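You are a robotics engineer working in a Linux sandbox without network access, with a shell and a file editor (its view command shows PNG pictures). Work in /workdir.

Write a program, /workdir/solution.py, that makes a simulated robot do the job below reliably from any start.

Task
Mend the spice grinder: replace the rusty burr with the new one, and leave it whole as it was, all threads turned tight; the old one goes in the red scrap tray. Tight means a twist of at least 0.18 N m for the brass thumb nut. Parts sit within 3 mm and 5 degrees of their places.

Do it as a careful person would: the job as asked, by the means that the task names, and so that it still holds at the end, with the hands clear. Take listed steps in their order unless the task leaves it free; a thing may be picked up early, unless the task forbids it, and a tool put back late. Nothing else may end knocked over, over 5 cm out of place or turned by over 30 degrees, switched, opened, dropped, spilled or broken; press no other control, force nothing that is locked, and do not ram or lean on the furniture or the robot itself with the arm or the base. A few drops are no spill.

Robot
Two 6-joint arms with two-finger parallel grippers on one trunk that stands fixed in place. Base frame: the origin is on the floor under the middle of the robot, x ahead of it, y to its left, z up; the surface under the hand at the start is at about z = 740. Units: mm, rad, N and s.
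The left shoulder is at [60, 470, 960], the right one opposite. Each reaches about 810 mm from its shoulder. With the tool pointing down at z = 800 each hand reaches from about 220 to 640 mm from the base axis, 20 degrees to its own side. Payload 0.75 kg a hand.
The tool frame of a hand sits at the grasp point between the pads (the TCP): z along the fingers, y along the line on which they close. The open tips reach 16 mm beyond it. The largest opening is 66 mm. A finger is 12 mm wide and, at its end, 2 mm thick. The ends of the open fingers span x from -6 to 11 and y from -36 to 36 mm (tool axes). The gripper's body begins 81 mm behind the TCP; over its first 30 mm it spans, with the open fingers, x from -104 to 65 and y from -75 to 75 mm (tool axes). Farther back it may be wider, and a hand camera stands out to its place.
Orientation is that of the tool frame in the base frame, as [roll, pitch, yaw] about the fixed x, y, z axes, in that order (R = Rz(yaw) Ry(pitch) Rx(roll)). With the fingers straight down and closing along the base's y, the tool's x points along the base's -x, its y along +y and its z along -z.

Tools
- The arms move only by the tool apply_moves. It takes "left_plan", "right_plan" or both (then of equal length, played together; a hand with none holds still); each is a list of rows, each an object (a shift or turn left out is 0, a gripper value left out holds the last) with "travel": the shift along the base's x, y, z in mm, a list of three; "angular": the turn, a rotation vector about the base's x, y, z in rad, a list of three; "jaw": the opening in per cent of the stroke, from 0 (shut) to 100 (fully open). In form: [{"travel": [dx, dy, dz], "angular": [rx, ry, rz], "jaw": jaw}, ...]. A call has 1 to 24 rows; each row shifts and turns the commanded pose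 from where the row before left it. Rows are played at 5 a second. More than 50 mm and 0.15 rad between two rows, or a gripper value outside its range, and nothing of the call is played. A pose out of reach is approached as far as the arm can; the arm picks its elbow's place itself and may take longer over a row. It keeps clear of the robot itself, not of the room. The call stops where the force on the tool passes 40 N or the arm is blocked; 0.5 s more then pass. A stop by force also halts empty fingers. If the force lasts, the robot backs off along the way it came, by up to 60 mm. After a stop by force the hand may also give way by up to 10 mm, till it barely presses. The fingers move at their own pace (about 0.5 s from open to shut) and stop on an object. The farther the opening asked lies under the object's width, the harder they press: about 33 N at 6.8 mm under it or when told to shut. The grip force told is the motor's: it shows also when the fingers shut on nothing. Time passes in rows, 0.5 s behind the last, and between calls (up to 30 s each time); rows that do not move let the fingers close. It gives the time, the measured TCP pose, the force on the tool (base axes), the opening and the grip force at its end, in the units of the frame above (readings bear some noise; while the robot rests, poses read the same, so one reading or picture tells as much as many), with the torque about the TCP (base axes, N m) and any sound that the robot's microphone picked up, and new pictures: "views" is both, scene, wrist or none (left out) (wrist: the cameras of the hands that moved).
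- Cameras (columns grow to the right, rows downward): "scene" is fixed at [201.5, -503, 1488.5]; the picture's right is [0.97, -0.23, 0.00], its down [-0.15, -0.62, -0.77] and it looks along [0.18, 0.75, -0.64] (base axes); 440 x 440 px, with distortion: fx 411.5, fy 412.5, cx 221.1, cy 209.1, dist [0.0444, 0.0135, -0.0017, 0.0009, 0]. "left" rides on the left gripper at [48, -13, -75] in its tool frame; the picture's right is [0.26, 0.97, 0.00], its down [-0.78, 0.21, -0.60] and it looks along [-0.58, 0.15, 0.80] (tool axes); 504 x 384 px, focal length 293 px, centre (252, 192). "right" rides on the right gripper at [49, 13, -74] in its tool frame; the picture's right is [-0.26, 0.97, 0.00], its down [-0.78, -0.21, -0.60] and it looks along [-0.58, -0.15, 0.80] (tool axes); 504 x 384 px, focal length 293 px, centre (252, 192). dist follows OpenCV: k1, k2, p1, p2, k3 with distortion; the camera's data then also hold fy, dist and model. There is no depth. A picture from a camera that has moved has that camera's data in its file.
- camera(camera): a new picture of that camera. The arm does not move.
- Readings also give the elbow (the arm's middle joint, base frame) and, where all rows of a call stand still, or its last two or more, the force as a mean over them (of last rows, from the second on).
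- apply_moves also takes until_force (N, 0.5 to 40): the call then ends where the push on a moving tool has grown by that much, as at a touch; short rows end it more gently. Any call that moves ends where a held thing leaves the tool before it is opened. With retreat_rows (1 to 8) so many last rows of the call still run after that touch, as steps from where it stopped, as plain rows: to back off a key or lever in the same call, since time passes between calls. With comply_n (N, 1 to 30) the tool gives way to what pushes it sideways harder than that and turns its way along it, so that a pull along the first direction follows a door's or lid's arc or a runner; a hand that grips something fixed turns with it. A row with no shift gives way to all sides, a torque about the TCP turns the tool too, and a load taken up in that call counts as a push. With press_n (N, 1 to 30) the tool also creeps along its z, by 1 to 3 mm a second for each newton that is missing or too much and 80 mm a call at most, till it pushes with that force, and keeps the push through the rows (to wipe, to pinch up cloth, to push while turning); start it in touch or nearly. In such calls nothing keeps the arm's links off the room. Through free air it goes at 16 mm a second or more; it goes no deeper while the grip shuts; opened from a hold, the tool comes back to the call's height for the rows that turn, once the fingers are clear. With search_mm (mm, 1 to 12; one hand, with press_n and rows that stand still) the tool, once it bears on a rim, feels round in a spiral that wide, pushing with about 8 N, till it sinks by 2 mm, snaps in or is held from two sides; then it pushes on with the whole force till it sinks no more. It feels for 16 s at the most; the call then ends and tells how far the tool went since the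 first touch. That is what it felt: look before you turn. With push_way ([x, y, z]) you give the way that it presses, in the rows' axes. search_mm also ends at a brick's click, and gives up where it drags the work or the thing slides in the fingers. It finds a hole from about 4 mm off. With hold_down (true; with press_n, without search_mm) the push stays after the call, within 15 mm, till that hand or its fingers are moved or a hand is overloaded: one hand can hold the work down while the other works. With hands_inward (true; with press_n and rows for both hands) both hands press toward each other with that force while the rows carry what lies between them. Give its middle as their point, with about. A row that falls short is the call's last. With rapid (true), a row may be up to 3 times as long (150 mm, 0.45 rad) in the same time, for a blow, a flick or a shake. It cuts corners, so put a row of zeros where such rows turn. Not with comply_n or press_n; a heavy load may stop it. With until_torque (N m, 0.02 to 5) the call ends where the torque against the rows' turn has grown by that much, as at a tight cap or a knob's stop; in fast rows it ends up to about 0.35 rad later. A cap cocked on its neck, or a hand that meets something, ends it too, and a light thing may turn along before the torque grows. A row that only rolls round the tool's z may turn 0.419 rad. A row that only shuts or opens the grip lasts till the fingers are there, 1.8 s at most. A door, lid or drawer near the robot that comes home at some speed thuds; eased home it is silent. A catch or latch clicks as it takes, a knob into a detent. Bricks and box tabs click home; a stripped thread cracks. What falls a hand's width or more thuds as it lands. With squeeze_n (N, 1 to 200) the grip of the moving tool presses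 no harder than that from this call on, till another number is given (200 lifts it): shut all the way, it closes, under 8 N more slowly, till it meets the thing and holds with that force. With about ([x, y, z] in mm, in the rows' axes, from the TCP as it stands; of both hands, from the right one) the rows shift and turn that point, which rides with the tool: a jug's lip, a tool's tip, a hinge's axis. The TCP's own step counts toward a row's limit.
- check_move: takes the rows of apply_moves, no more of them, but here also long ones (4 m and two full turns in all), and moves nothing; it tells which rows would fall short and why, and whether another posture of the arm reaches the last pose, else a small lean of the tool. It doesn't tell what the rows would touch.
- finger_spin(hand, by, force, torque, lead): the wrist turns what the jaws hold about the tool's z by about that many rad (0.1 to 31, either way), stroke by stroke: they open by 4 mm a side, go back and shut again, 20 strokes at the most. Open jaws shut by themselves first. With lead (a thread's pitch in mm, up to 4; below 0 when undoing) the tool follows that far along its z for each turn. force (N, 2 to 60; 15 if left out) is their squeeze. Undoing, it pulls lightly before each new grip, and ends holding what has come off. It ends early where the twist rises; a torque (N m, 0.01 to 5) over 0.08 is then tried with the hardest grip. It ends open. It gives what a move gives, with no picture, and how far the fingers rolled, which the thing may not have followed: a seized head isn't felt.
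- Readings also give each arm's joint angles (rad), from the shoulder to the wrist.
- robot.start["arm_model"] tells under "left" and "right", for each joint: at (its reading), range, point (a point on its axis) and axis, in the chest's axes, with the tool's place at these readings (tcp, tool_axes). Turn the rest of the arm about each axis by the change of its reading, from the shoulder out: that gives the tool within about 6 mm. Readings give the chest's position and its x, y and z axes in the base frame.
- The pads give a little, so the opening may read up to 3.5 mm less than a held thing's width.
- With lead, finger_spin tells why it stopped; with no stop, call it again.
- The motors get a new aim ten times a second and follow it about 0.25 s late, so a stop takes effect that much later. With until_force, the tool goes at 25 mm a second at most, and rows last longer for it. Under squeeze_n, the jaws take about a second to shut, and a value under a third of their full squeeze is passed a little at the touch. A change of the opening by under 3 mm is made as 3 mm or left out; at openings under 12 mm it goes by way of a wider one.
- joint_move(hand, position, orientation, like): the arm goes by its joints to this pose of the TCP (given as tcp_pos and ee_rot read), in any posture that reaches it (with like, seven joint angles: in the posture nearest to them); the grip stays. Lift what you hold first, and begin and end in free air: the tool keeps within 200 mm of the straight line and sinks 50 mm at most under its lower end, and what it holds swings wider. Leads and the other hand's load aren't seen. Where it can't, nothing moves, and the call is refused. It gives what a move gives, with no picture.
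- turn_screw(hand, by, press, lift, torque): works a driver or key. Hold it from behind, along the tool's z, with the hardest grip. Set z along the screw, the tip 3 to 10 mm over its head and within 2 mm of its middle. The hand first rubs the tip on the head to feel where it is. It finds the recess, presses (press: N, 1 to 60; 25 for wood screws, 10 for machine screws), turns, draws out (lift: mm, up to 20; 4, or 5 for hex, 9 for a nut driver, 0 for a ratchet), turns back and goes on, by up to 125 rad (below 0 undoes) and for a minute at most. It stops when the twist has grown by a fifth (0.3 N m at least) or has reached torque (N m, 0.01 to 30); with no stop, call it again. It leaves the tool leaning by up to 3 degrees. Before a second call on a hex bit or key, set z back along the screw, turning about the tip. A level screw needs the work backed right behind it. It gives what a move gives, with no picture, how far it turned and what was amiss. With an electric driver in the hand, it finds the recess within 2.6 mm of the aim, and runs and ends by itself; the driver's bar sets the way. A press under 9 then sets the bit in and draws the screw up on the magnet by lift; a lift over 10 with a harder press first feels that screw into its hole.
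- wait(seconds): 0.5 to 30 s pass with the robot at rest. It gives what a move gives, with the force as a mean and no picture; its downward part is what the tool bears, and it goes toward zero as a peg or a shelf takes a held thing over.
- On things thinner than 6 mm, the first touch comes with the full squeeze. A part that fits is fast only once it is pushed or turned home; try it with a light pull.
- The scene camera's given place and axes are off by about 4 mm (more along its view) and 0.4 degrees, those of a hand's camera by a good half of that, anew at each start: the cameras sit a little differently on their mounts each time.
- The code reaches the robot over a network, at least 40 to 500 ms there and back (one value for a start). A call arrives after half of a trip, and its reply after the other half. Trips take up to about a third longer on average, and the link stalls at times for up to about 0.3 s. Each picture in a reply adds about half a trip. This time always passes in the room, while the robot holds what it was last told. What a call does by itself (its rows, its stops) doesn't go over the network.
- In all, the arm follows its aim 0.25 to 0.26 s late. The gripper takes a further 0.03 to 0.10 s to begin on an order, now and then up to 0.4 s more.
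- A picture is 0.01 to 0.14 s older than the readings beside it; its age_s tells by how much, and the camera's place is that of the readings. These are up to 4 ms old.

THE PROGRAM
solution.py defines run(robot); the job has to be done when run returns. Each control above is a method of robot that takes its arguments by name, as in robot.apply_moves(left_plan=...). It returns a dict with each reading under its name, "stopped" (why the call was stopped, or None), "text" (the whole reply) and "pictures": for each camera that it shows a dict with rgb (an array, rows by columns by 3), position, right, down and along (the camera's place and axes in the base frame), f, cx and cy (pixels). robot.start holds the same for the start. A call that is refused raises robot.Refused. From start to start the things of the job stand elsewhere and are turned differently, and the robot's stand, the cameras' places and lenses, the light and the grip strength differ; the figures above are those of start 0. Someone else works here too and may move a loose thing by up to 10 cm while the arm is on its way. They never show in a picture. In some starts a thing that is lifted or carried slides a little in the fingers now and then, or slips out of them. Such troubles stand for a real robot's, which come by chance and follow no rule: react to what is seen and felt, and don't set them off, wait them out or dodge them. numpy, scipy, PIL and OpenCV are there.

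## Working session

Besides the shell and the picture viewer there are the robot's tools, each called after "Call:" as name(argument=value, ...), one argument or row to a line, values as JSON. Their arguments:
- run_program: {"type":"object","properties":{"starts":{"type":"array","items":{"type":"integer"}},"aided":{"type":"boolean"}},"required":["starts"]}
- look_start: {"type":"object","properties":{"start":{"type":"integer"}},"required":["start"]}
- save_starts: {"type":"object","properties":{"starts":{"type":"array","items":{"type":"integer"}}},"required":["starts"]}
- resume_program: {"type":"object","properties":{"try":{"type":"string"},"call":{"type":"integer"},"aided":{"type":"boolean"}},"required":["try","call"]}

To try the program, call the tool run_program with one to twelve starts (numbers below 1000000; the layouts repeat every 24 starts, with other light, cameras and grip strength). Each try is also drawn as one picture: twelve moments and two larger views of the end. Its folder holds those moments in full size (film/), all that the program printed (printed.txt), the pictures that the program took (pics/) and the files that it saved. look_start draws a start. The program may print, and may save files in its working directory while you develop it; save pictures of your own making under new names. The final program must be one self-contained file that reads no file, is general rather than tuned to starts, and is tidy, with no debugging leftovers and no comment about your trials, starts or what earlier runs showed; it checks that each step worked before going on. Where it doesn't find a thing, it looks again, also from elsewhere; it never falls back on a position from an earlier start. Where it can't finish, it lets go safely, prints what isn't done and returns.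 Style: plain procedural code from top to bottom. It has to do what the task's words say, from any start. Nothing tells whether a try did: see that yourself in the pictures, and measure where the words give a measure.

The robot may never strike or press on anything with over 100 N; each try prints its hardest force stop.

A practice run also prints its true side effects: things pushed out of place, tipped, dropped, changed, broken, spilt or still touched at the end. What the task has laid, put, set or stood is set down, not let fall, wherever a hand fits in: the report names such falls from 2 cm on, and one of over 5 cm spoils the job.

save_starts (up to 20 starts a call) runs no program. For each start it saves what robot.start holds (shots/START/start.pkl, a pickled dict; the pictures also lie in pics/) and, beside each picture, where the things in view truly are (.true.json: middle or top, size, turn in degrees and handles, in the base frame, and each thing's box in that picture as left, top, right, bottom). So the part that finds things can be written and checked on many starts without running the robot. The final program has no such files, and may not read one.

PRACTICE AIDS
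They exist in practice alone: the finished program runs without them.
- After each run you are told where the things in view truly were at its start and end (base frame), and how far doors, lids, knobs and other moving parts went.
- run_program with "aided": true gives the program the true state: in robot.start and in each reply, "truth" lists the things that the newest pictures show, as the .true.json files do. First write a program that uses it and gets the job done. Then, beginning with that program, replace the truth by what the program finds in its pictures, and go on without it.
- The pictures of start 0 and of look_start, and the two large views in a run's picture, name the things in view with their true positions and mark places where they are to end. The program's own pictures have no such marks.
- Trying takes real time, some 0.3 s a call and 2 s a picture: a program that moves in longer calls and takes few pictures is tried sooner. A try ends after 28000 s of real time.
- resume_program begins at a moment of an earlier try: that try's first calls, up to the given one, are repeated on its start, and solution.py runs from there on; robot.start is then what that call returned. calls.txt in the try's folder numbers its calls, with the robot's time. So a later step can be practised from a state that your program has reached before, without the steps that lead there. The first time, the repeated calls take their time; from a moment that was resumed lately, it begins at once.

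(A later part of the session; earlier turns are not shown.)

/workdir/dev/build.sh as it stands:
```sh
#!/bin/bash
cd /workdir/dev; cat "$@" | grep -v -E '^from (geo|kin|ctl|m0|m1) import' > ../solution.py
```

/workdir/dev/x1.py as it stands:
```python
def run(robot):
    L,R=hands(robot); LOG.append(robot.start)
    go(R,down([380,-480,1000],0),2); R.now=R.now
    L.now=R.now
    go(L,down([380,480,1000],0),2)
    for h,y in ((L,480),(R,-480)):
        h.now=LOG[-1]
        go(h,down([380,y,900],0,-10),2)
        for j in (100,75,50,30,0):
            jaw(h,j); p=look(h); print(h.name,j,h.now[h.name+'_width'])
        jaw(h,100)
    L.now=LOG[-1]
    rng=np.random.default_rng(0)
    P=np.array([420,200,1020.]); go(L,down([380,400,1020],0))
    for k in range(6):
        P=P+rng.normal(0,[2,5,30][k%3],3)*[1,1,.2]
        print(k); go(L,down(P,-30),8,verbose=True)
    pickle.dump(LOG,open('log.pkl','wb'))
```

```bash
cd /workdir && ls && ls src && wc -l src/* && cat src/build.sh; cat build.sh 2>/dev/null
```

```text
__pycache__
dev
mont.py
pics
runs
shots
solution.py
src
start0
tbl.py
a_geo.py
b_parts.py
build.sh
c_arm.py
d_see.py
e_plan.py
f_find.py
lib.py
x1.py
z_dev.py
  197 src/a_geo.py
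   77 src/b_parts.py
    2 src/build.sh
  171 src/c_arm.py
  162 src/d_see.py
   84 src/e_plan.py
  266 src/f_find.py
  957 src/lib.py
    3 src/x1.py
   72 src/z_dev.py
 1991 total
#!/bin/bash
cd /workdir/src; cat [a-y]_*.py > lib.py; if [ -n "$1" ]; then cat lib.py z_dev.py "$@" > ../solution.py; else cp lib.py ../solution.py; fi; python3 -m pyflakes ../solution.py 2>/dev/null; python3 -m py_compile ../solution.py
```

```bash
cd /workdir/src && cat a_geo.py b_parts.py
```

```text
"""Mend the spice grinder: take it apart, swap the burr and build it up again.

Things are found by matching solid models of them to the hand cameras' pictures. The grinder
also serves as the gauge that tells how far each arm's joints lie from their readings.
Poses are 4 x 4 matrices in the base frame; units are mm, rad and N.
"""
from itertools import product
from types import SimpleNamespace

import cv2
import numpy as np
from scipy.ndimage import gaussian_filter1d
from scipy.spatial import ConvexHull
from scipy.spatial.transform import Rotation

TABLE = 740.0           # height of the table top
WRIST = 200.0           # the wrist's centre lies this far behind the TCP
REACH = 597.0           # and is kept within this distance of the shoulder
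STROKE = 66.0           # widest opening of the fingers
STUD_TOP = 196.0        # heights on the grinder: the end of the threaded stud,
SHOULDER = 182.0        # and the end of the square shaft below it
JOINTS = [0, 1, 3, 4, 5, 6]                                 # the readings that are real joints
FRICTION = np.array([6, 11, 10.5, 8, 1.5, 5.5]) * 1e-3      # how far each joint trails its aim


class Trouble(Exception):
    """A step did not work out; the text says what is amiss."""


# ---------------------------------------------------------------- poses and fitting

inv = np.linalg.inv
norm = np.linalg.norm


def frame(place=(0, 0, 0), turn=(0, 0, 0)):
    pose = np.eye(4)
    pose[:3, :3] = cv2.Rodrigues(np.array(turn, float))[0]
    pose[:3, 3] = place
    return pose


def upright(place, yaw):
    return frame(place, (0, 0, yaw))


def pointing_down(place, yaw, pitch=0.0):
    """A tool pose whose fingers point down, swung by pitch toward the bearing yaw."""
    return upright(place, yaw) @ frame(turn=(0, np.pi - pitch, 0))


def raised(pose, height):
    return frame((0, 0, height)) @ pose


def turned_about(point, turn):
    return frame(point, turn) @ frame(-np.asarray(point))


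def carry(pose, points):
    return np.asarray(points, float) @ pose[:3, :3].T + pose[:3, 3]


def gap(start, goal):
    """The shift and the turn, in base axes, that lead from one pose to another."""
    turn = Rotation.from_matrix(goal[:3, :3] @ start[:3, :3].T).as_rotvec()
    return np.r_[goal[:3, 3] - start[:3, 3], turn]


def yaw_of(pose):
    return np.arctan2(pose[1, 0], pose[0, 0])


def tilt_of(pose):
    return np.arccos(min(1.0, pose[2, 2]))


def angle_about(axis, start, goal):
    return np.arctan2(axis @ np.cross(start, goal), start @ goal - (start @ axis) * (goal @ axis))


def refine(misses, values, spread, scale, weight):
    """Robust least squares; the values are expected within their spread of zero."""
    for _ in range(4):
        miss = misses(values)
        slope = np.array([misses(values + step) - miss for step in np.diag(spread * 1e-3)]) * 1e3
        weighted = slope * weight / (1 + (miss / scale) ** 2)
        values = values - spread * np.linalg.solve(weighted @ slope.T + np.eye(len(values)),
                                                   weighted @ miss + values / spread)
    return values


# ---------------------------------------------------------------- solid models

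PALETTE = {
    "table": (185, 165, 90), "iron": (35, 35, 40), "brass": (170, 130, 30),
    "copper": (120, 45, 15), "rim": (190, 135, 85), "bowl": (60, 14, 6), "knob": (100, 55, 35),
    "steel": (165, 168, 175), "mirror": (160, 148, 95), "rust": (105, 48, 28),
    "red": (140, 20, 20), "black": (10, 10, 12),
}
COLOURS = np.array(list(PALETTE.values()), np.float32)


def lathe(paint, profile, at=(0, 0)):
    """A surface turned about an upright axis, from (radius, height) pairs."""
    return SimpleNamespace(paint=list(PALETTE).index(paint), faces=None,
                           profile=np.array(profile, float), centre=np.array([*at, 0.0]))


def block(paint, corners):
    """A convex solid with eight corners, listed as by itertools.product."""
    corners = np.array(corners, float)
    faces = np.unique(ConvexHull(corners).equations.round(7), axis=0)
    return SimpleNamespace(paint=list(PALETTE).index(paint), faces=faces, corners=corners)


def box(paint, xs, ys, zs):
    return block(paint, list(product(xs, ys, zs)))


def pillar(paint, half, low, high):
    return box(paint, (-half, half), (-half, half), (low, high))


def first_hit(solid, origin, rays):
    """How far along each ray the solid is met; infinite where it is missed."""
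    if solid.faces is not None:
        along = rays @ solid.faces[:, :3].T
        depth = -(solid.faces[:, :3] @ origin + solid.faces[:, 3]) / along
        enter = np.where(along < 0, depth, -np.inf).max(1)
        leave = np.where(along >= 0, depth, np.inf).min(1)
        return np.where((0 < enter) & (enter < leave), enter, np.inf)
    (x, y, z), (dx, dy, dz) = origin - solid.centre, rays.T
    best = np.full(len(rays), np.inf)
    for (r0, z0), (r1, z1) in zip(solid.profile, solid.profile[1:]):
        if z0 == z1:
            depth = (z0 - z) / dz
            radius = np.hypot(x + depth * dx, y + depth * dy)
            hits = [(depth, (radius - r0) * (radius - r1) <= 0)]
        else:
            flare = (r1 - r0) / (z1 - z0)
            radius = r0 + flare * (z - z0)
            a = dx * dx + dy * dy - (flare * dz) ** 2
            b = x * dx + y * dy - radius * flare * dz
            root = np.sqrt(b * b - a * (x * x + y * y - radius * radius))
            hits = [(depth, (z + depth * dz - z0) * (z + depth * dz - z1) <= 0)
                    for depth in ((-b - root) / a, (-b + root) / a)]
        for depth, inside in hits:
            best = np.where(inside & (0 < depth) & (depth < best), depth, best)
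    return best


def cast(eye, scene, rays):
    """Depth and paint met by rays from a camera; the scene is a list of (solids, pose)."""
    depth, paint = np.full(len(rays), np.inf), np.zeros(len(rays), int)
    for solids, pose in scene:
        local = inv(pose) @ eye
        turned = rays @ local[:3, :3].T
        for solid in solids:
            with np.errstate(all="ignore"):
                hit = first_hit(solid, local[:3, 3], turned)
            paint[hit < depth] = solid.paint
            depth = np.minimum(depth, hit)
    return depth, paint


def outline(eye, scene):
    """Points on all edges and silhouettes of a scene, each with a neighbour along its line."""
    steps = (np.arange(32)[:, None] + 0.5) / 32
    angles = np.arange(96) * np.pi / 48
    pairs = []
    for solids, pose in scene:
        for solid in solids:
            if solid.faces is not None:
                lines = [solid.corners[[a, a + b]] for a in range(8) for b in (1, 2, 4)
                         if not a & b]
            else:
                lines = []
                x, y, z = carry(inv(pose), eye[:3, 3]) - solid.centre
                for (r0, z0), (r1, z1) in zip(solid.profile, solid.profile[1:]):
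                    if z0 != z1:
                        ratio = (r0 + (r1 - r0) / (z1 - z0) * (z - z0)) / max(np.hypot(x, y), 1e-6)
                        sides = np.arctan2(y, x) + np.arccos(np.clip(ratio, -1, 1)) * np.r_[-1, 1]
                        lines += list(np.stack([ring(r0, z0, sides), ring(r1, z1, sides)], 1)
                                      + solid.centre)
                pairs += [carry(pose, solid.centre + [ring(r, h, angles), ring(r, h, angles + 0.01)])
                          for r, h in solid.profile if r > 0]
            pairs += [carry(pose, [a + steps * (b - a), a + (steps + 0.01) * (b - a)])
                      for a, b in lines]
    return np.concatenate(pairs, 1)


def ring(radius, height, angles):
    return np.column_stack([radius * np.cos(angles), radius * np.sin(angles),
                            np.full(len(angles), height)])


# ---------------------------------------------------------------- the things of the job

def thing(name, solids, low, high, **more):
    """A thing whose origin is the middle of its foot; low and high bound it."""
    return SimpleNamespace(name=name, solids=solids, low=np.array(low, float),
                           high=np.array(high, float), pose=None, place="table", **more)


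def burr(name, body, top, tint):
    solids = [lathe(body, [(17, 0), (17, 3), (10.5, 18), (9, 18), (9, 36)]),
              lathe(top, [(9, 36), (0, 36)]), pillar("black", 4.5, 35, 36.05)]
    return thing(name, solids, (-18, -18, 0), (18, 18, 36), tint=tint, seat=100, folds=4,
                 grip_height=28, grip_width=18, grip_yaws=range(0, 360, 15), bore=(0, 36))


def make_things():
    """Each part has its seat's height on the shaft, its symmetry and its place to be gripped."""
    screws = [lathe("brass", [(3.1, 100), (3.1, 100.8), (0, 102)], at)
              for at in product((-50.3, 50.3), repeat=2)]
    base = thing("grinder", screws + [
        pillar("iron", 70, 0, 14), pillar("iron", 57, 14, 91), pillar("iron", 61.5, 91, 100),
        lathe("iron", [(29.5, 100), (29.5, 110)]),
        lathe("steel", [(29.5, 110), (28, 111.3), (22.8, 111.3), (22.8, 108)]),
        pillar("iron", 4, 100, SHOULDER - 0.5), pillar("steel", 4, SHOULDER - 0.5, SHOULDER),
        lathe("steel", [(3, SHOULDER), (3, STUD_TOP), (0, STUD_TOP)]),
    ], (-70, -70, 0), (70, 70, 100), tint="copper", folds=1)
    hopper = thing("hopper", [
        lathe("iron", [(34, 0), (34, 12), (31, 12)]),
        lathe("copper", [(33, 12), (43.4, 32), (52.9, 51), (52.9, 67.3)]),
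        lathe("rim", [(52.9, 67.3), (50.1, 67.3)]),
        lathe("bowl", [(50.1, 67.3), (50.1, 51), (40.6, 32), (30, 12), (30, 0)]),
        box("iron", (-5.8, 5.8), (-49, 49), (65, 67.5)),
        lathe("iron", [(11, 57), (11, 72), (0, 72)]),
    ], (-53, -53, 0), (53, 53, 72), tint="copper", seat=100, folds=2,
        grip_height=66, grip_width=20, grip_yaws=(90, 270), bore=(57, 72))
    crank = thing("crank", [
        lathe("iron", [(11.4, 0), (11.4, 12), (0, 12)]),
        box("iron", (0, 85), (-5.7, 5.7), (6.5, 10)),
        lathe("iron", [(9, 6.5), (9, 14), (0, 14)], (85, 0)),
        lathe("knob", [(6, 14), (9, 22), (12.5, 29), (13, 33), (11, 38), (6, 41.3), (0, 42)],
              (85, 0)),
    ], (-12, -13, 0), (98, 13, 42), tint="iron", seat=172, folds=1,
        grip_height=10.5, grip_width=22, grip_yaws=(0, 180), bore=(0, 12))
    nut = thing("thumb nut", [
        lathe("brass", [(13.4, 0), (13.4, 14.5), (11, 15.5), (9, 18.5), (5, 20.5), (0, 21)]),
    ], (-14, -14, 0), (14, 14, 21), tint="brass", seat=184, folds=0,
        grip_height=10.5, grip_width=26, grip_yaws=range(0, 360, 30), bore=(0, 12))
    tray = thing("scrap tray", [box("red", (-64, 64), (-49, 49), (0, 30))],
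                 (-65, -50, 0), (65, 50, 30), tint="red", folds=2)
    old = burr("rusty burr", "rust", "rust", "copper")
    new = burr("new burr", "mirror", "steel", "steel")
    for part in (old, hopper, crank, nut):
        part.place = "grinder"
    return SimpleNamespace(base=base, hopper=hopper, crank=crank, nut=nut, tray=tray,
                           old=old, new=new, things=[base, old, new, hopper, crank, nut, tray])


def grinder(job):
    """The base and the parts that are on it."""
    return [job.base] + [part for part in job.things if part.place == "grinder"]


def scene_of(things):
    return [(item.solids, item.pose) for item in things if item.pose is not None]


def finger_corners(width, side, sections):
    """Corners of a finger between cross-sections (z, x range, y range outside the pad)."""
    return [(x, side * (width / 2 + y), z) for z, xs, ys in sections for y in ys for x in xs]


FINGER_TIP = (16.4, (-1.5, 8.4), (0.1, 1.8))
FINGER = (FINGER_TIP, (-45, (-22.8, 21), (5.8, 27.9)))
FINGER_COVERS = ((FINGER_TIP, (-62, (-28.7, 24.5), (7, 35))),
                 ((-24, (0, 24), (0, 32)), (-40, (0, 30), (0, 36)), (-58, (-20, 30), (4, 36))))
```

```bash
cd /workdir/src && cat c_arm.py d_see.py
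```

```text
# ---------------------------------------------------------------- the arms

def make_arm(robot, name):
    start, model = robot.start, robot.start["arm_model"][name]
    chest, end = np.eye(4), np.eye(4)
    chest[:3, :3], chest[:3, 3] = np.transpose(start["chest axes"]), start["chest position"]
    end[:3, :3] = Rotation.from_matrix(np.transpose(model["tool_axes"])).as_matrix()
    end[:3, 3] = model["tcp"]
    axes = np.array(model["axis"])[JOINTS] @ chest[:3, :3].T
    arm = SimpleNamespace(
        robot=robot, name=name, side=1 if name == "left" else -1,
        at=np.array(model["at"])[JOINTS], limits=np.array(model["range"])[JOINTS],
        axes=axes / norm(axes, axis=1)[:, None], end=chest @ end,
        points=carry(chest, np.array(model["point"])[JOINTS]),
        offsets=np.zeros(6), mount=np.zeros(6), slack=np.zeros(6), held=None, grip=None)
    take_readings(arm, start)
    picture, camera = start["pictures"][name], np.eye(4)
    camera[:3, :3] = Rotation.from_matrix(
        np.column_stack([picture["right"], picture["down"], picture["along"]])).as_matrix()
    camera[:3, 3] = picture["position"]
    arm.camera = inv(arm.read) @ camera
    return arm


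def take_readings(arm, reply):
    key = arm.name + "_"
    turn = Rotation.from_euler("xyz", reply[key + "ee_rot"]).as_rotvec()
    arm.read = frame(reply[key + "tcp_pos"], turn)
    arm.angles = np.array(reply[key + "joint angles"])[JOINTS]
    arm.force, arm.moment = np.array(reply[key + "wrist_force"]), np.array(reply[key + "moment"])
    arm.width, arm.stopped = reply[key + "width"], reply.get("stopped")
    if arm.held:
        arm.held.pose = tool(arm) @ arm.grip


def forward(arm, angles, joints=6):
    """The tool's pose at these joint angles."""
    pose = np.eye(4)
    for j in range(joints):
        pose = pose @ turned_about(arm.points[j], arm.axes[j] * (angles[j] - arm.at[j]))
    return pose @ arm.end


def tool(arm, moment=None):
    """Where the tool truly is, or was in a picture: the readings with the joints' offsets."""
    moment = moment or arm
    return forward(arm, moment.angles + arm.offsets) @ inv(forward(arm, moment.angles)) @ moment.read


def stretch(arm, pose):
    return norm(carry(pose, (0, 0, -WRIST)) - arm.points[1])


def solve(arm, pose):
    """Joint angles for a tool pose, with the elbow up and the wrist bent down."""
    shoulder, elbow = arm.points[1], arm.points[2]
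    upper, fore = elbow - shoulder, carry(arm.end, (0, 0, -WRIST)) - elbow
    bend = (stretch(arm, pose) ** 2 - upper @ upper - fore @ fore) / (2 * norm(upper) * norm(fore))
    bent = angle_about(arm.axes[2], upper, fore)
    angles = arm.at.copy()
    angles[2] += np.sign(bent) * np.arccos(np.clip(bend, -1, 1)) - bent
    for j, column in ((0, None), (1, None), (3, 2), (4, 2), (5, 0)):
        now = forward(arm, angles)
        axis = (forward(arm, angles, j) @ inv(arm.end))[:3, :3] @ arm.axes[j]
        start, goal = (carry(p, (0, 0, -WRIST)) - shoulder if column is None else p[:3, column]
                       for p in (now, pose))
        angles[j] += angle_about(axis, start, goal)
    return (angles + np.pi) % (2 * np.pi) - np.pi


def reachable(arm, pose):
    if not 230 < stretch(arm, pose) <= REACH:
        return False
    angles = solve(arm, pose) - arm.offsets
    inside = (arm.limits[:, 0] + 0.12 < angles) & (angles < arm.limits[:, 1] - 0.12)
    return inside.all() and abs(angles[3]) < 1.2 and angles[4] > 0.3


def bearing(arm, point):
    return np.arctan2(point[1] - arm.points[1][1], point[0] - arm.points[1][0])


def within_reach(arm, pose):
    """The pose, leaned toward the shoulder about the held part's foot as far as reach demands."""
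    pivot = (pose @ arm.grip if arm.held else pose)[:3, 3]
    way = bearing(arm, pivot)
    lean = turned_about(pivot, 0.005 * np.array([np.sin(way), -np.cos(way), 0]))
    for _ in range(120):
        if stretch(arm, pose) <= REACH + 2:
            break
        pose = lean @ pose
    return pose


def play(arm, rows, **options):
    for first in range(0, len(rows), 24):
        plan = {arm.name + "_plan": rows[first:first + 24]}
        take_readings(arm, arm.robot.apply_moves(**plan, **options))
        if arm.stopped:
            arm.slack = np.zeros(6)
            break


def rows_for(step, count=1):
    part = np.asarray(step, float) / count
    return [{"travel": part[:3].tolist(), "angular": part[3:].tolist()}] * count


def set_jaw(arm, width, **options):
    play(arm, [{"jaw": min(100.0, 100 * width / STROKE)}] * 2, **options)


def course(arm, start, goal, step):
    """Joint angles along a straight line, the tool turning the way its joints allow."""
    first, last = solve(arm, start), solve(arm, goal)
    turn = max(abs(last - first).max(), norm(gap(start, goal)[3:]))
    count = int(max(2, np.ceil(norm(goal[:3, 3] - start[:3, 3]) / step), np.ceil(turn / 0.1)))
    angles = []
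    for share in np.arange(1, count + 1) / count:
        pose = forward(arm, first + share * (last - first))
        pose[:3, 3] = start[:3, 3] + share * (goal[:3, 3] - start[:3, 3])
        angles.append(solve(arm, within_reach(arm, pose)))
    return angles


def move(arm, *goals, step=40, **options):
    """Go through poses, aiming each joint ahead by part of what friction holds it back."""
    start, slack, rows = tool(arm), arm.slack, []
    before = solve(arm, start)
    aim = forward(arm, before - arm.offsets + slack)
    for goal in goals:
        goal = within_reach(arm, goal)
        for angles in course(arm, start, goal, step):
            turning = abs(angles - before) > 1e-3
            slack = slack + 0.4 * turning * (0.7 * FRICTION * np.sign(angles - before) - slack)
            last, aim = aim, forward(arm, angles - arm.offsets + slack)
            shift = gap(last, aim)
            rows += rows_for(shift, int(max(norm(shift[:3]) / 49, norm(shift[3:]) / 0.145)) + 1)
            before = angles
        start = goal
    arm.slack = slack
    play(arm, rows, **options)


def nudge(arm, step, **options):
    """A small shift and turn, with part of the friction taken up in joints that reverse."""
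    now = tool(arm)
    before = solve(arm, now)
    wanted = solve(arm, frame(step[:3]) @ turned_about(now[:3, 3], step[3:]) @ now) - before
    turning = abs(wanted) > np.array([1, 1, 1, 2, 1, 3]) * 0.7e-3
    ahead = wanted + 0.3 * turning * (FRICTION * np.sign(wanted) - arm.slack)
    read, slack = arm.angles, arm.slack
    play(arm, rows_for(gap(forward(arm, read), forward(arm, read + ahead)), 3), **options)
    if not arm.stopped:
        arm.slack = np.clip(slack + ahead - (arm.angles - read), -FRICTION, FRICTION)


def settle(arm, goal, tolerance=0.8, tries=5):
    """Bring the tool onto a pose in free air; tell how far off it stays."""
    goal = within_reach(arm, goal)
    for _ in range(tries):
        error = gap(tool(arm), goal)
        if norm(error[:3]) < tolerance and norm(error[3:]) < 0.01 * tolerance:
            break
        if norm(error[:3]) > 6 or norm(error[3:]) > 0.05:
            move(arm, goal, step=10)
        else:
            nudge(arm, 0.7 * error)
    return norm(gap(tool(arm), goal)[:3])


# ---------------------------------------------------------------- pictures

def look(arm):
    picture = arm.robot.camera(camera=arm.name)["pictures"][arm.name]
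    return view_of(arm, picture)


def view_of(arm, picture):
    view = SimpleNamespace(arm=arm, angles=arm.angles, read=arm.read, width=arm.width,
                           rgb=np.array(picture["rgb"], np.float32)[..., :3], focal=picture["f"],
                           centre=np.array([picture["cx"], picture["cy"]]) - 0.5)
    view.size = np.array(view.rgb.shape[1::-1])
    place_camera(view)
    return view


def camera_on(arm):
    return frame(arm.mount[:3], arm.mount[3:]) @ arm.camera


def place_camera(view):
    """Set the camera's pose, and mask what the fingers hide, by the arm's present calibration."""
    view.eye = camera_on(view.arm)
    covered = np.zeros(view.rgb.shape[:2], np.uint8)
    for side, sections in product((-1, 1), FINGER_COVERS):
        corners = pixels(view, finger_corners(view.width, side, sections))
        cv2.fillConvexPoly(covered, cv2.convexHull(corners.round().astype(np.int32)), 1)
    view.mask = cv2.dilate(covered, np.ones((9, 9))) > 0
    view.eye = tool(view.arm, view) @ view.eye


def pixels(view, points):
    local = carry(inv(view.eye), points)
    return view.focal * local[..., :2] / np.maximum(local[..., 2:], 1e-3) + view.centre


def rays(view, spots):
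    flat = (np.asarray(spots, float) - view.centre) / view.focal
    return np.concatenate([flat, np.ones(flat.shape[:-1] + (1,))], -1)


def on_level(view, spot, height):
    """The point at a given height that a pixel shows."""
    way = view.eye[:3, :3] @ rays(view, spot)
    return view.eye[:3, 3] + way * (height - view.eye[2, 3]) / min(way[2], -0.05)


def in_sight(view, spots):
    """Which pixels lie in the picture and are not hidden by the fingers."""
    inside = ((spots > 4) & (spots < view.size - 5)).all(-1)
    column, row = np.where(inside[..., None], spots, 0).round().astype(int).T
    return inside & ~view.mask[row, column].T


def find_edges(view, scene, others, reach):
    """Look across each visible edge of a scene's model for the step in colour it should make."""
    points, beside = outline(view.eye, scene)
    spots = pixels(view, points)
    along = pixels(view, beside) - spots
    along /= norm(along, axis=1)[:, None] + 1e-12
    across = along[:, ::-1] * (-1, 1)
    depth = carry(inv(view.eye), points)[:, 2]
    keep = np.flatnonzero(in_sight(view, spots))

    offsets = np.array([-2, -0.25, 0.25, 2])[:, None, None]
    probes = rays(view, spots[keep] + offsets * across[keep]).reshape(-1, 3)
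    met, paint = (a.reshape(4, -1) for a in cast(view.eye, scene + others, probes))
    step = COLOURS[paint[2]] - COLOURS[paint[1]]
    plain = np.flatnonzero((norm(step, axis=1) > 40) & (abs(met[1:3].min(0) - depth[keep]) < 7)
                           & (paint[0] == paint[1]) & (paint[2] == paint[3]))
    plain = plain[np.unique(spots[keep[plain]] // 3, axis=0, return_index=True)[1]]
    if len(plain) < 8:
        return None
    keep, step = keep[plain], step[plain]
    points, spots, along, across = points[keep], spots[keep], along[keep], across[keep]

    shifts = np.arange(-reach - 2, reach + 2.1, 0.5)
    profile = 0
    for aside in (-1, 0, 1):
        grid = (spots + aside * along)[:, None] + shifts[:, None] * across[:, None]
        colours = cv2.remap(view.rgb, grid.astype(np.float32), None, cv2.INTER_LINEAR,
                            borderMode=cv2.BORDER_REPLICATE)
        profile = profile + (colours * step[:, None]).sum(2) / (3 * norm(step, axis=1)[:, None])
    slope = 2 * gaussian_filter1d(profile, 1.4, axis=1, order=1, mode="nearest")
    before, middle, after, shifts = slope[:, :-2], slope[:, 1:-1], slope[:, 2:], shifts[1:-1]
    peaks = (middle >= before) & (middle > after) & (abs(shifts) <= reach)
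    merit = np.where(peaks, middle * np.exp(-0.5 * (shifts / reach) ** 2), 0)
    best = np.arange(len(merit)), merit.argmax(1)
    curve = np.minimum(before - 2 * middle + after, -1e-6)
    shift = (shifts + 0.25 * (before - after) / curve)[best]
    shift += 0.3 * np.sign(step.sum(1))         # blur moves an edge toward its darker side
    found = (merit[best] > 0) & (middle[best] > np.maximum(3, 0.06 * norm(step, axis=1)))
    if found.sum() < 8:
        return None
    return SimpleNamespace(points=points[found], across=across[found], sought=len(found),
                           spots=(spots + shift[:, None] * across)[found])


def misses(view, edges, motion):
    """By how many pixels the model's edges, moved so, miss those found in the picture."""
    return ((pixels(view, carry(motion, edges.points)) - edges.spots) * edges.across).sum(1)


def fit(view, scene, others, pivot, spread, reaches=(8, 5, 3, 2)):
    """The motion that lays a scene on the picture, and the share of its edges that then agree.

    The spread bounds the shift along, and the turn about, the axes of the pivot's frame.
    """
    def motion(values):
        return pivot @ frame(values[:3], values[3:]) @ inv(pivot)

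    values = np.zeros(6)
    for reach in reaches:
        moved = motion(values)
        edges = find_edges(view, [(solids, moved @ pose) for solids, pose in scene], others, reach)
        if not edges:
            return np.eye(4), 0.0
        edges.points = carry(inv(moved), edges.points)
        values = refine(lambda v: misses(view, edges, motion(v)), values, np.array(spread, float),
                        reach / 4, 70 / len(edges.points))
    return motion(values), (abs(misses(view, edges, motion(values))) < 1.2).sum() / edges.sought


def match(view, scene, middle, span):
    """Slide a drawing of a scene over the picture by up to span pixels.

    Gives the level shift of its middle that fits best, and the correlation there.
    """
    spots = pixels(view, outline(view.eye, scene)[0])
    low = np.maximum(spots.min(0) - 10, -span)
    high = np.minimum(spots.max(0) + 10, view.size + span)
    if (high - low < 10).any():
        return np.eye(4), 0.0
    grain = int((high - low).max() // 80) + 1
    low, high, span = (low // grain).astype(int), (high // grain).astype(int), int(span / grain) + 1
    grid = np.stack(np.meshgrid(*map(np.arange, low, high)), -1)
    depth, paint = cast(view.eye, scene, rays(view, (grid.reshape(-1, 2) + 0.5) * grain - 0.5))
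    drawing = cv2.GaussianBlur(COLOURS[paint].reshape(*grid.shape[:2], 3), (3, 3), 0)
    zone = np.isfinite(depth).reshape(grid.shape[:2]).astype(np.float32)
    zone = cv2.dilate(zone, np.ones((7, 7)))[..., None] * np.ones(3, np.float32)

    width, height = view.size // grain
    both = np.dstack([view.rgb, ~view.mask])[:height * grain, :width * grain].astype(np.float32)
    both = cv2.resize(both, (width, height), interpolation=cv2.INTER_AREA)
    both = np.pad(both, ((3 * span,) * 2, (3 * span,) * 2, (0, 0)))
    both = both[low[1] + 2 * span:high[1] + 4 * span, low[0] + 2 * span:high[0] + 4 * span]
    seen = both[..., 3:] * np.ones(3, np.float32)
    picture, drawing = both[..., :3] - COLOURS[0] * 0.7, drawing - COLOURS[0] * 0.7

    def total(image, kernel):
        return cv2.matchTemplate(image * seen, kernel * zone, cv2.TM_CCORR).astype(float)

    count = total(1, 1) + 1
    ours, theirs = total(picture, 1), total(1, drawing)
    spreads = (total(picture ** 2, 1) - ours ** 2 / count) * (total(1, drawing ** 2) - theirs ** 2 / count)
    score = (total(picture, drawing) - ours * theirs / count) / np.sqrt(np.maximum(spreads, 1e6))
    score *= np.clip(count / count.max(), 0, 1) ** 0.3
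    best = np.unravel_index(score.argmax(), score.shape)
    spot = pixels(view, middle) + grain * (np.array(best[::-1]) - span)
    return frame(on_level(view, spot, middle[2]) - middle), score[best]
```

```bash
cd /workdir/src && cat e_plan.py f_find.py z_dev.py x1.py
```

```text
# ---------------------------------------------------------------- keeping clear of things

PAD = np.array([2.5, 0, 7.5])       # the point of the tool at which the pads best hold a part


def corners_of(item, pose):
    return carry(pose, list(product(*zip(item.low, item.high))))


def obstacles(job, but=()):
    boxes = [(item.pose, item.low, item.high) for item in job.things
             if item.pose is not None and item.place != "hand"
             and not any(item is other for other in but)]
    if job.base.pose is not None and not any(job.base is other for other in but):
        boxes.append((job.base.pose, np.array([-6, -6, 100]), np.array([6, 6, STUD_TOP])))
    return boxes


def distance(points, boxes):
    """How far each point lies from the nearest box."""
    far = np.full(len(points), 1e3)
    for pose, low, high in boxes:
        local = carry(inv(pose), points)
        far = np.minimum(far, norm(local - np.clip(local, low, high), axis=1))
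    return far


def clearance(arm, pose, width, boxes):
    """The least gap between the boxes and the fingers, gripper and forearm, taken as balls."""
    balls = [(x, side * (width / 2 + y), z, radius) for side in (-1, 1) for x, y, z, radius
             in ((3, 1, 12, 5), (2, 4, -2, 9), (0, 9, -20, 14), (0, 17, -45, 20))]
    balls += [(x, y, -96, 17) for x in np.linspace(-89, 50, 7) for y in np.linspace(-60, 60, 6)]
    balls += [(*arm.camera[:3, 3], 24), (0, 0, -140, 50), (0, 0, -WRIST, 50)]
    balls = np.array(balls)
    points = carry(pose, balls[:, :3])
    elbow = carry(forward(arm, solve(arm, pose), 2) @ inv(arm.end), arm.points[2])
    points = np.vstack([points, np.linspace(points[-1], elbow, 8)])
    gaps = np.minimum(distance(points, boxes), points[:, 2] - TABLE + 10 * (points[:, 2] < 1e3))
    return (gaps - np.r_[balls[:, 3], [35] * 8]).min()


def travel(job, arm, goal):
    """Go up no higher than need be, across, and down to the goal."""
    start, boxes = tool(arm), obstacles(job)
    for height in max(start[2, 3], goal[2, 3]) + np.arange(0, 400, 20):
        ends = [raised(pose, height - pose[2, 3]) for pose in (start, goal)]
        poses = [forward(arm, angles) for angles in course(arm, *ends, 25)][:-1]
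        gaps = [clearance(arm, pose, arm.width, boxes) for pose in poses]
        if arm.held:
            bulk = np.linspace(arm.held.low, arm.held.high, 5)
            bulk = list(product(bulk[:, 0], bulk[:, 1], [0]))
            gaps += [distance(carry(pose @ arm.grip, bulk), boxes).min() - 5 for pose in poses]
        if min(gaps) > 12 or height > TABLE + 340:
            break
    stops = [end for end, pose in zip(ends, (start, goal)) if end[2, 3] > pose[2, 3] + 5]
    move(arm, *stops, goal)
    if arm.stopped:
        raise Trouble(f"the {arm.name} arm was stopped on its way")


def outlook(arm, swing=0.0, radius=300.0):
    """A high pose from which the hand's camera overlooks a sector of the table."""
    way = -arm.side * swing
    place = arm.points[1][:2] + radius * np.array([np.cos(way), np.sin(way)])
    return pointing_down((*place, TABLE + 480 - 0.3 * radius), way, -0.17 * (radius < 400))


def use(job, arm):
    """Clear the other arm out of the way of this one."""
    for other in job.arms:
        if other is not arm and norm(gap(tool(other), outlook(other))[:3]) > 40:
            travel(job, other, outlook(other))


def viewpoint(job, arm, point, near, swing=0.0, roll=0.0, pitch=0.0):
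    """A pose from which the camera sees a point, as near and as steep as reach allows."""
    for away, more in product((near, near + 70, near + 140, near + 220), (0, 0.2, 0.4, 0.6, 0.8)):
        pose = pointing_down(point, bearing(arm, point) + swing, max(pitch, more))
        pose = pose @ frame(turn=(0, 0, roll)) @ frame((0.17 * away, 0, -away))
        if reachable(arm, pose) and clearance(arm, pose, STROKE, obstacles(job)) > 30:
            return pose
    return None


# ---------------------------------------------------------------- finding things

def middle_of(item):
    return carry(item.pose, (item.low + item.high) / 2 + (0, 0, 70 * (item.name == "grinder")))


def group_of(job, item):
    return grinder(job) if item is job.base else [item]


def shift_group(group, motion):
    for item in group:
        item.pose = motion @ item.pose


def rest_of(job, group):
    return scene_of(item for item in job.things if not any(item is one for one in group))


def stand(job, item, place, yaw):
    """Take a thing to stand upright on the table at this place."""
    pose = upright((place[0], place[1], TABLE), yaw)
    if item.pose is None:
        for part in group_of(job, item):
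            part.pose = raised(np.eye(4), 0 if part is item else part.seat)
    shift_group(group_of(job, item), pose @ inv(item.pose))


def best_match(job, view, item, span):
    """Try a standing thing at all its turns; give the motion that matches best, and how well."""
    scene, middle = scene_of(group_of(job, item)), middle_of(item)
    tries = []
    for yaw in np.arange(0, 2 * np.pi / (item.folds or 24) - 0.01, np.pi / 12):
        turn = turned_about(middle, (0, 0, yaw))
        shift, score = match(view, [(solids, turn @ pose) for solids, pose in scene], middle, span)
        tries.append((shift @ turn, score))
    return max(tries, key=lambda one: one[1])


def locate(job, view, item, wide=False):
    """Correct a standing thing's pose from a picture; tell whether it was seen for sure."""
    group, middle = group_of(job, item), middle_of(item)
    stand(job, item, item.pose[:3, 3], yaw_of(item.pose))
    spread = (20, 20, 1, 0.005, 0.005, 0.3)
    tries = []
    for sweep in (False, True):
        start = best_match(job, view, item, 120 if wide else 50)[0] if sweep else np.eye(4)
        scene = [(solids, start @ pose) for solids, pose in scene_of(group)]
        motion, share = fit(view, scene, rest_of(job, group), frame(carry(start, middle)), spread)
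        tries.append((motion @ start, share))
        if share > 0.6 and not wide:
            break
    motion, share = max(tries, key=lambda one: one[1])
    if share > 0.4:
        shift_group(group, motion)
    return share > 0.4


def level_map(view, points):
    """The picture's colours at points of the room, and which of them are in sight."""
    spots = pixels(view, points)
    return cv2.remap(view.rgb, spots.astype(np.float32), None, cv2.INTER_LINEAR), in_sight(view, spots)


def tints(view):
    """Masks of a picture by kind of colour, judged against the table's own colour."""
    smooth = cv2.GaussianBlur(view.rgb, (3, 3), 0) + 4
    red, green, blue = cv2.split(smooth)
    yellow = (green > 1.25 * blue) & (green > 0.7 * red) & (green < 1.1 * red) & (green > 70)
    usual = np.median(smooth[yellow], axis=0) if yellow.sum() > 500 else COLOURS[0]
    red, green, blue = cv2.split((smooth / usual).astype(np.float32))
    warmth, blueness = red / green, 2 * blue / (red + green)
    grey = (usual[0] + usual[1]) / (2 * usual[2])
    masks = {
        "table": (abs(warmth - 1) < 0.17) & (abs(green - 1) < 0.42) & (blueness > 0.65)
        & (blueness < 0.45 + 0.55 * grey),
        "red": warmth > 2.4, "copper": warmth > 1.45, "iron": (green < 0.5) & (warmth < 1.3),
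        "brass": (blueness < 0.65) & (warmth < 1.6),
        "steel": (blueness > 0.3 + 0.7 * grey) & (green > 0.4),
    }
    return {name: mask & ~view.mask for name, mask in masks.items()}


def table_grid():
    return np.stack(np.meshgrid(np.arange(100, 760, 5.0), np.arange(-800, 800, 5.0), [TABLE],
                                indexing="ij"), -1)[:, :, 0]


def map_room(job, views):
    """For each spot of the table, how far the nearest spot lies that was not seen to be bare."""
    grid = table_grid()
    bare = np.zeros(grid.shape[:2], np.uint8)
    for view in views:
        spots = pixels(view, grid).astype(np.float32)
        bare |= cv2.remap(tints(view)["table"].astype(np.uint8), spots, None, cv2.INTER_NEAREST)
    bare = cv2.morphologyEx(bare, cv2.MORPH_CLOSE, np.ones((4, 4)))
    job.room = 5 * cv2.distanceTransform(np.pad(bare, 1), cv2.DIST_L2, 5)[1:-1, 1:-1]


def room_at(job, points):
    index = np.round((np.asarray(points)[..., :2] - table_grid()[0, 0, :2]) / 5).astype(int)
    index = np.clip(index, 0, np.array(job.room.shape) - 1)
    return job.room[index[..., 0], index[..., 1]]


def sightings(job, views, item):
    """Poses at which the pictures may show a thing, the likeliest first."""
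    size = (item.high - item.low)[:2].prod() ** 0.5
    found = []
    stand(job, item, (0, 0), 0)
    height = middle_of(item)[2]
    for view in views:
        masks = tints(view)
        blobs = cv2.morphologyEx(masks[item.tint].astype(np.uint8), cv2.MORPH_OPEN, np.ones((2, 2)))
        blobs = cv2.morphologyEx(blobs, cv2.MORPH_CLOSE, np.ones((5, 5)))
        _, _, shapes, centres = cv2.connectedComponentsWithStats(blobs)
        for (left, top, width, tall, area), centre in zip(shapes[1:], centres[1:]):
            place = on_level(view, centre, height)
            across = size * view.focal / carry(inv(view.eye), place)[2]
            around = masks["table"][max(top - 8, 0):top + tall + 8, max(left - 8, 0):left + width + 8]
            if (0.04 < area / across ** 2 < 2 and 180 < place[0] < 700 and abs(place[1]) < 750
                    and around.sum() > 2 * (width + tall)):
                stand(job, item, place, 0)
                shift_group(group_of(job, item), frame(place - middle_of(item)))
                motion, score = best_match(job, view, item, 0.3 * across + 4)
                found.append((score, motion @ item.pose))
    poses = []
    for score, pose in sorted(found, key=lambda one: -one[0]):
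        if score > 0.3 and all(norm(gap(pose, other)[:3]) > 40 for other in poses):
            poses.append(pose)
    return poses


def survey(job, round_):
    """Overlook the table with both hands, from other places in each round."""
    views = []
    for arm in job.arms:
        use(job, arm)
        radius = (300, 440, 370)[round_ % 3]
        for swing in ((1.05, 0.52, 0), (1.15, 0.8, 0.45, 0.05), (1.25, 0.9, 0.3, -0.3))[round_ % 3]:
            travel(job, arm, outlook(arm, swing, radius))
            views.append(steady_look(arm))
    return views


def steady_look(arm):
    play(arm, [{}])
    return look(arm)


def nearest_arm(job, point):
    return min(job.arms, key=lambda arm: norm(np.asarray(point)[:2] - arm.points[1][:2]))


def inspect(job, item):
    """Look at a thing from near by; tell whether it is there."""
    arm = nearest_arm(job, item.pose[:3, 3])
    use(job, arm)
    for swing in (0, 0.6, -0.6):
        pose = viewpoint(job, arm, middle_of(item), 60 + norm(item.high) * 0.9, swing)
        if pose is not None:
            travel(job, arm, pose)
            return locate(job, steady_look(arm), item, wide=True)
    return False


def search(job, item, views=()):
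    """Find a thing in the given pictures, or else in new ones."""
    for round_ in range(4):
        for pose in sightings(job, views, item)[:3]:
            stand(job, item, pose[:3, 3], yaw_of(pose))
            if inspect(job, item):
                return
        for part in group_of(job, item):
            part.pose = None
        if round_ < 3:
            views = survey(job, round_ + 1)
    raise Trouble(f"the {item.name} was not found")


# ---------------------------------------------------------------- gauging the arms

def gauge_camera(arm, views):
    """Find where the camera sits from the outline of the open fingers."""
    view = SimpleNamespace(**vars(views[0]))
    view.rgb = np.sort([one.rgb for one in views], axis=0)[-1]
    view.eye, view.mask = arm.camera, np.zeros_like(view.mask)
    fingers = [block("black", finger_corners(view.width, side, FINGER)) for side in (-1, 1)]
    shift = np.zeros(3)
    for reach in (18, 10, 5, 3):
        edges = find_edges(view, [(fingers, frame(shift))], [], reach)
        if edges:
            edges.points = edges.points - shift
            plain = edges.points[:, 2] > np.where(edges.points[:, 0] > 3, -20, -40)
            shift = refine(lambda v: misses(view, edges, frame(v))[plain], shift, np.full(3, 3.0),
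                           reach / 6, 1.0)
    arm.mount[:3] = arm.seen_mount = -shift


def gauge_arms(job, views):
    """Fit the joints' offsets, the cameras' mounts and the grinder's pose to views of it."""
    def apply(values):
        for arm, own in zip(job.arms, values[3:].reshape(2, 12)):
            arm.offsets, arm.mount = own[:6], own[6:] + np.r_[arm.seen_mount, 0, 0, 0]
        for view in views:
            view.eye = tool(view.arm, view) @ camera_on(view.arm)
        return anchor @ upright((*values[:2], 0), values[2])

    def all_misses(values):
        pose = apply(values)
        return np.concatenate([misses(view, view.edges, pose) for view in views])

    anchor = upright((*job.base.pose[:2, 3], TABLE), yaw_of(job.base.pose))
    values = np.concatenate([np.zeros(3)] + [np.r_[arm.offsets, arm.mount - np.r_[arm.seen_mount, 0, 0, 0]]
                                             for arm in job.arms])
    spread = np.r_[50, 50, 0.5, ([0.02, 0.008, 0.008, 0.04, 0.03, 0.05] + [0.5] * 3 + [0.004] * 3) * 2]
    for scale in (20, 3, 1):
        values = refine(all_misses, values, spread, scale, 0.05)
    shift_group(grinder(job), apply(values) @ inv(job.base.pose))
    return np.median(abs(all_misses(values)))


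def calibrate(job):
    """Look at the grinder from several sides with both hands, and gauge the arms on it."""
    views = []
    job.main = nearest_arm(job, job.base.pose[:3, 3])
    for arm in sorted(job.arms, key=lambda one: one is job.main):
        use(job, arm)
        sides = [(0, -1.4, 0), (0.7, 0, 0.5), (-0.7, 0, 0.5), (0, 1.4, 0)]
        if arm is job.main:
            sides = [(0, -2.3, 0), (0.8, 0, 0.6), (0, 0, 0), (-0.8, 0, 0.6), (0, 1.2, 0), (0, 2.3, 0)]
        for swing, roll, pitch in sides:
            pose = viewpoint(job, arm, middle_of(job.base), 150, swing, roll, pitch)
            if pose is None:
                continue
            travel(job, arm, pose)
            view = steady_look(arm)
            scene, middle = scene_of(grinder(job)), middle_of(job.base)
            shift = match(view, scene, middle, 70)[0]
            motion, share = fit(view, [(solids, shift @ at) for solids, at in scene], [],
                                frame(carry(shift, middle)), (30, 30, 30, 0.1, 0.1, 0.2), (12, 8, 5, 3, 2))
            if share > 0.4:
                motion = motion @ shift
                view.edges = find_edges(view, [(solids, motion @ at) for solids, at in scene], [], 2)
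                view.edges.points = carry(inv(motion @ job.base.pose), view.edges.points)
                views.append(view)
                miss = gauge_arms(job, views)
    if sum(view.arm is job.main for view in views) < 4 or miss > 1.5:
        raise Trouble("the arms could not be gauged on the grinder")


def get_bearings(job):
    views = survey(job, 0)
    for arm in job.arms:
        gauge_camera(arm, [view for view in views if view.arm is arm])
    for view in views:
        place_camera(view)
    search(job, job.base, views)
    calibrate(job)
    for view in views:
        place_camera(view)
    map_room(job, views)
    for item in (job.new, job.tray):
        search(job, item, views)


# ================= dev harness
import pickle, time, traceback, os
np.set_printoptions(precision=1, suppress=True, linewidth=200)
DEV = SimpleNamespace(calls=0, job=None, views=[], t0=time.time(), truth={}, t=0, quiet=False)
class Rec:
    def __init__(s, r): s.r = r; s.start = r.start; s.Refused = r.Refused
    def __getattr__(s, n):
        def f(**k):
            r = getattr(s.r, n)(**k); DEV.calls += 1; DEV.last = r; DEV.kw = k; DEV.t = r.get('t', DEV.t)
            for t in r.get('truth', []): DEV.truth[t['name']] = t
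            if r.get('stopped'): print('   STOP', DEV.calls, r['stopped'])
            for l in r['text'].split('\n'):
                if 'sound' in l or 'microph' in l or 'heard' in l or 'short' in l: print('   TEXT', DEV.calls, l)
            return r
        return f
_take = take_readings
def take_readings(arm, reply):
    _take(arm, reply)
    if DEV.job is not None and not DEV.quiet:
        T = tool(arm); s = ''
        if arm.held and DEV.job.base.pose is not None:
            P = inv(DEV.job.base.pose) @ arm.held.pose
            if norm(P[:2, 3]) < 30: s = f'rel {P[:3, 3]} {np.degrees(gap(np.eye(4), P)[3:])}'
        print(f'{DEV.calls:4d} {DEV.t:6.1f} {arm.name[0]} {T[:3, 3]} q5 {arm.angles[5]:.2f} w {arm.width} F {arm.force} M {(arm.moment*100).round().astype(int)}', s)
_view_of = view_of
def view_of(arm, picture):
    v = _view_of(arm, picture); v.call = DEV.calls
    j = DEV.job
    DEV.views.append(dict(view=v, call=DEV.calls, fits=[], truth=dict(DEV.truth), things={t.name: (None if t.pose is None else t.pose.copy(), t.place) for t in j.things}, offsets=arm.offsets.copy(), mount=arm.mount.copy()))
    return v
_fit = fit
def fit(view, scene, others, pivot, spread, *a, **k):
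    m, share = _fit(view, scene, others, pivot, spread, *a, **k)
    name = [t.name for t in DEV.job.things if t.solids is scene[0][0]]
    d = inv(pivot) @ m @ pivot
    print(f'       fit call {view.call} {name} share {share:.2f} moved {d[:3, 3]} {np.degrees(gap(np.eye(4), d)[3:])}')
    for v in DEV.views:
        if v['view'] is view: v['fits'].append(dict(scene=scene, others=others, motion=m, share=share, eye=view.eye.copy(), pivot=pivot, spread=spread, name=name))
    return m, share
def strip(job):
    rs = [a.robot for a in job.arms]
    for a in job.arms: a.robot = None
    return rs
def snapshot(job, name):
    rs = strip(job); pickle.dump(job, open(f'state_{DEV.calls}.pkl', 'wb'))
    for a, r in zip(job.arms, rs): a.robot = r
    print(f'== {name}: call {DEV.calls} t {DEV.t} real {time.time()-DEV.t0:.0f} cpu {time.process_time():.0f}')
    for t in job.things:
        if t.pose is not None: print('     ', t.name, t.place, t.pose[:3, 3], f'yaw {np.degrees(yaw_of(t.pose)):.1f} tilt {np.degrees(tilt_of(t.pose)):.1f}')
    for a in job.arms: print('     ', a.name, np.degrees(a.offsets), a.mount[:3], np.degrees(a.mount[3:]))
def truth(*names):
    for n, t in DEV.truth.items():
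        if 'centre' in t and any(k in n for k in names): print('       T', n, t['centre'], t['yaw'], t['tilt'], t['foot_top_z'])
def dump():
    if DEV.job is None: return
    strip(DEV.job)
    for v in DEV.views: v['view'].rgb = v['view'].rgb.astype(np.uint8)
    pickle.dump(DEV.views, open('views.pkl', 'wb'))
def fresh(robot):
    job = make_things(); job.arms = [make_arm(robot, n) for n in ('left', 'right')]; DEV.job = job
    return job
def load(robot, path):
    job = pickle.load(open(path, 'rb')); DEV.calls = int(path.split('_')[-1][:-4]); new = make_things()
    for a, b in zip(job.things, new.things):
        vars(a).update({k: v for k, v in vars(b).items() if k not in ('pose', 'place')})
    for a in job.arms: a.robot = robot
    DEV.job = job
    return job
def dev_run(robot, body):
    try: body(Rec(robot))
    except Exception: print(traceback.format_exc())
    dump()
def body(robot):
    job = fresh(robot); get_bearings(job); snapshot(job, 'bearings'); pickle.dump(job.room, open('room.pkl', 'wb'))
def run(robot): dev_run(robot, body)
```

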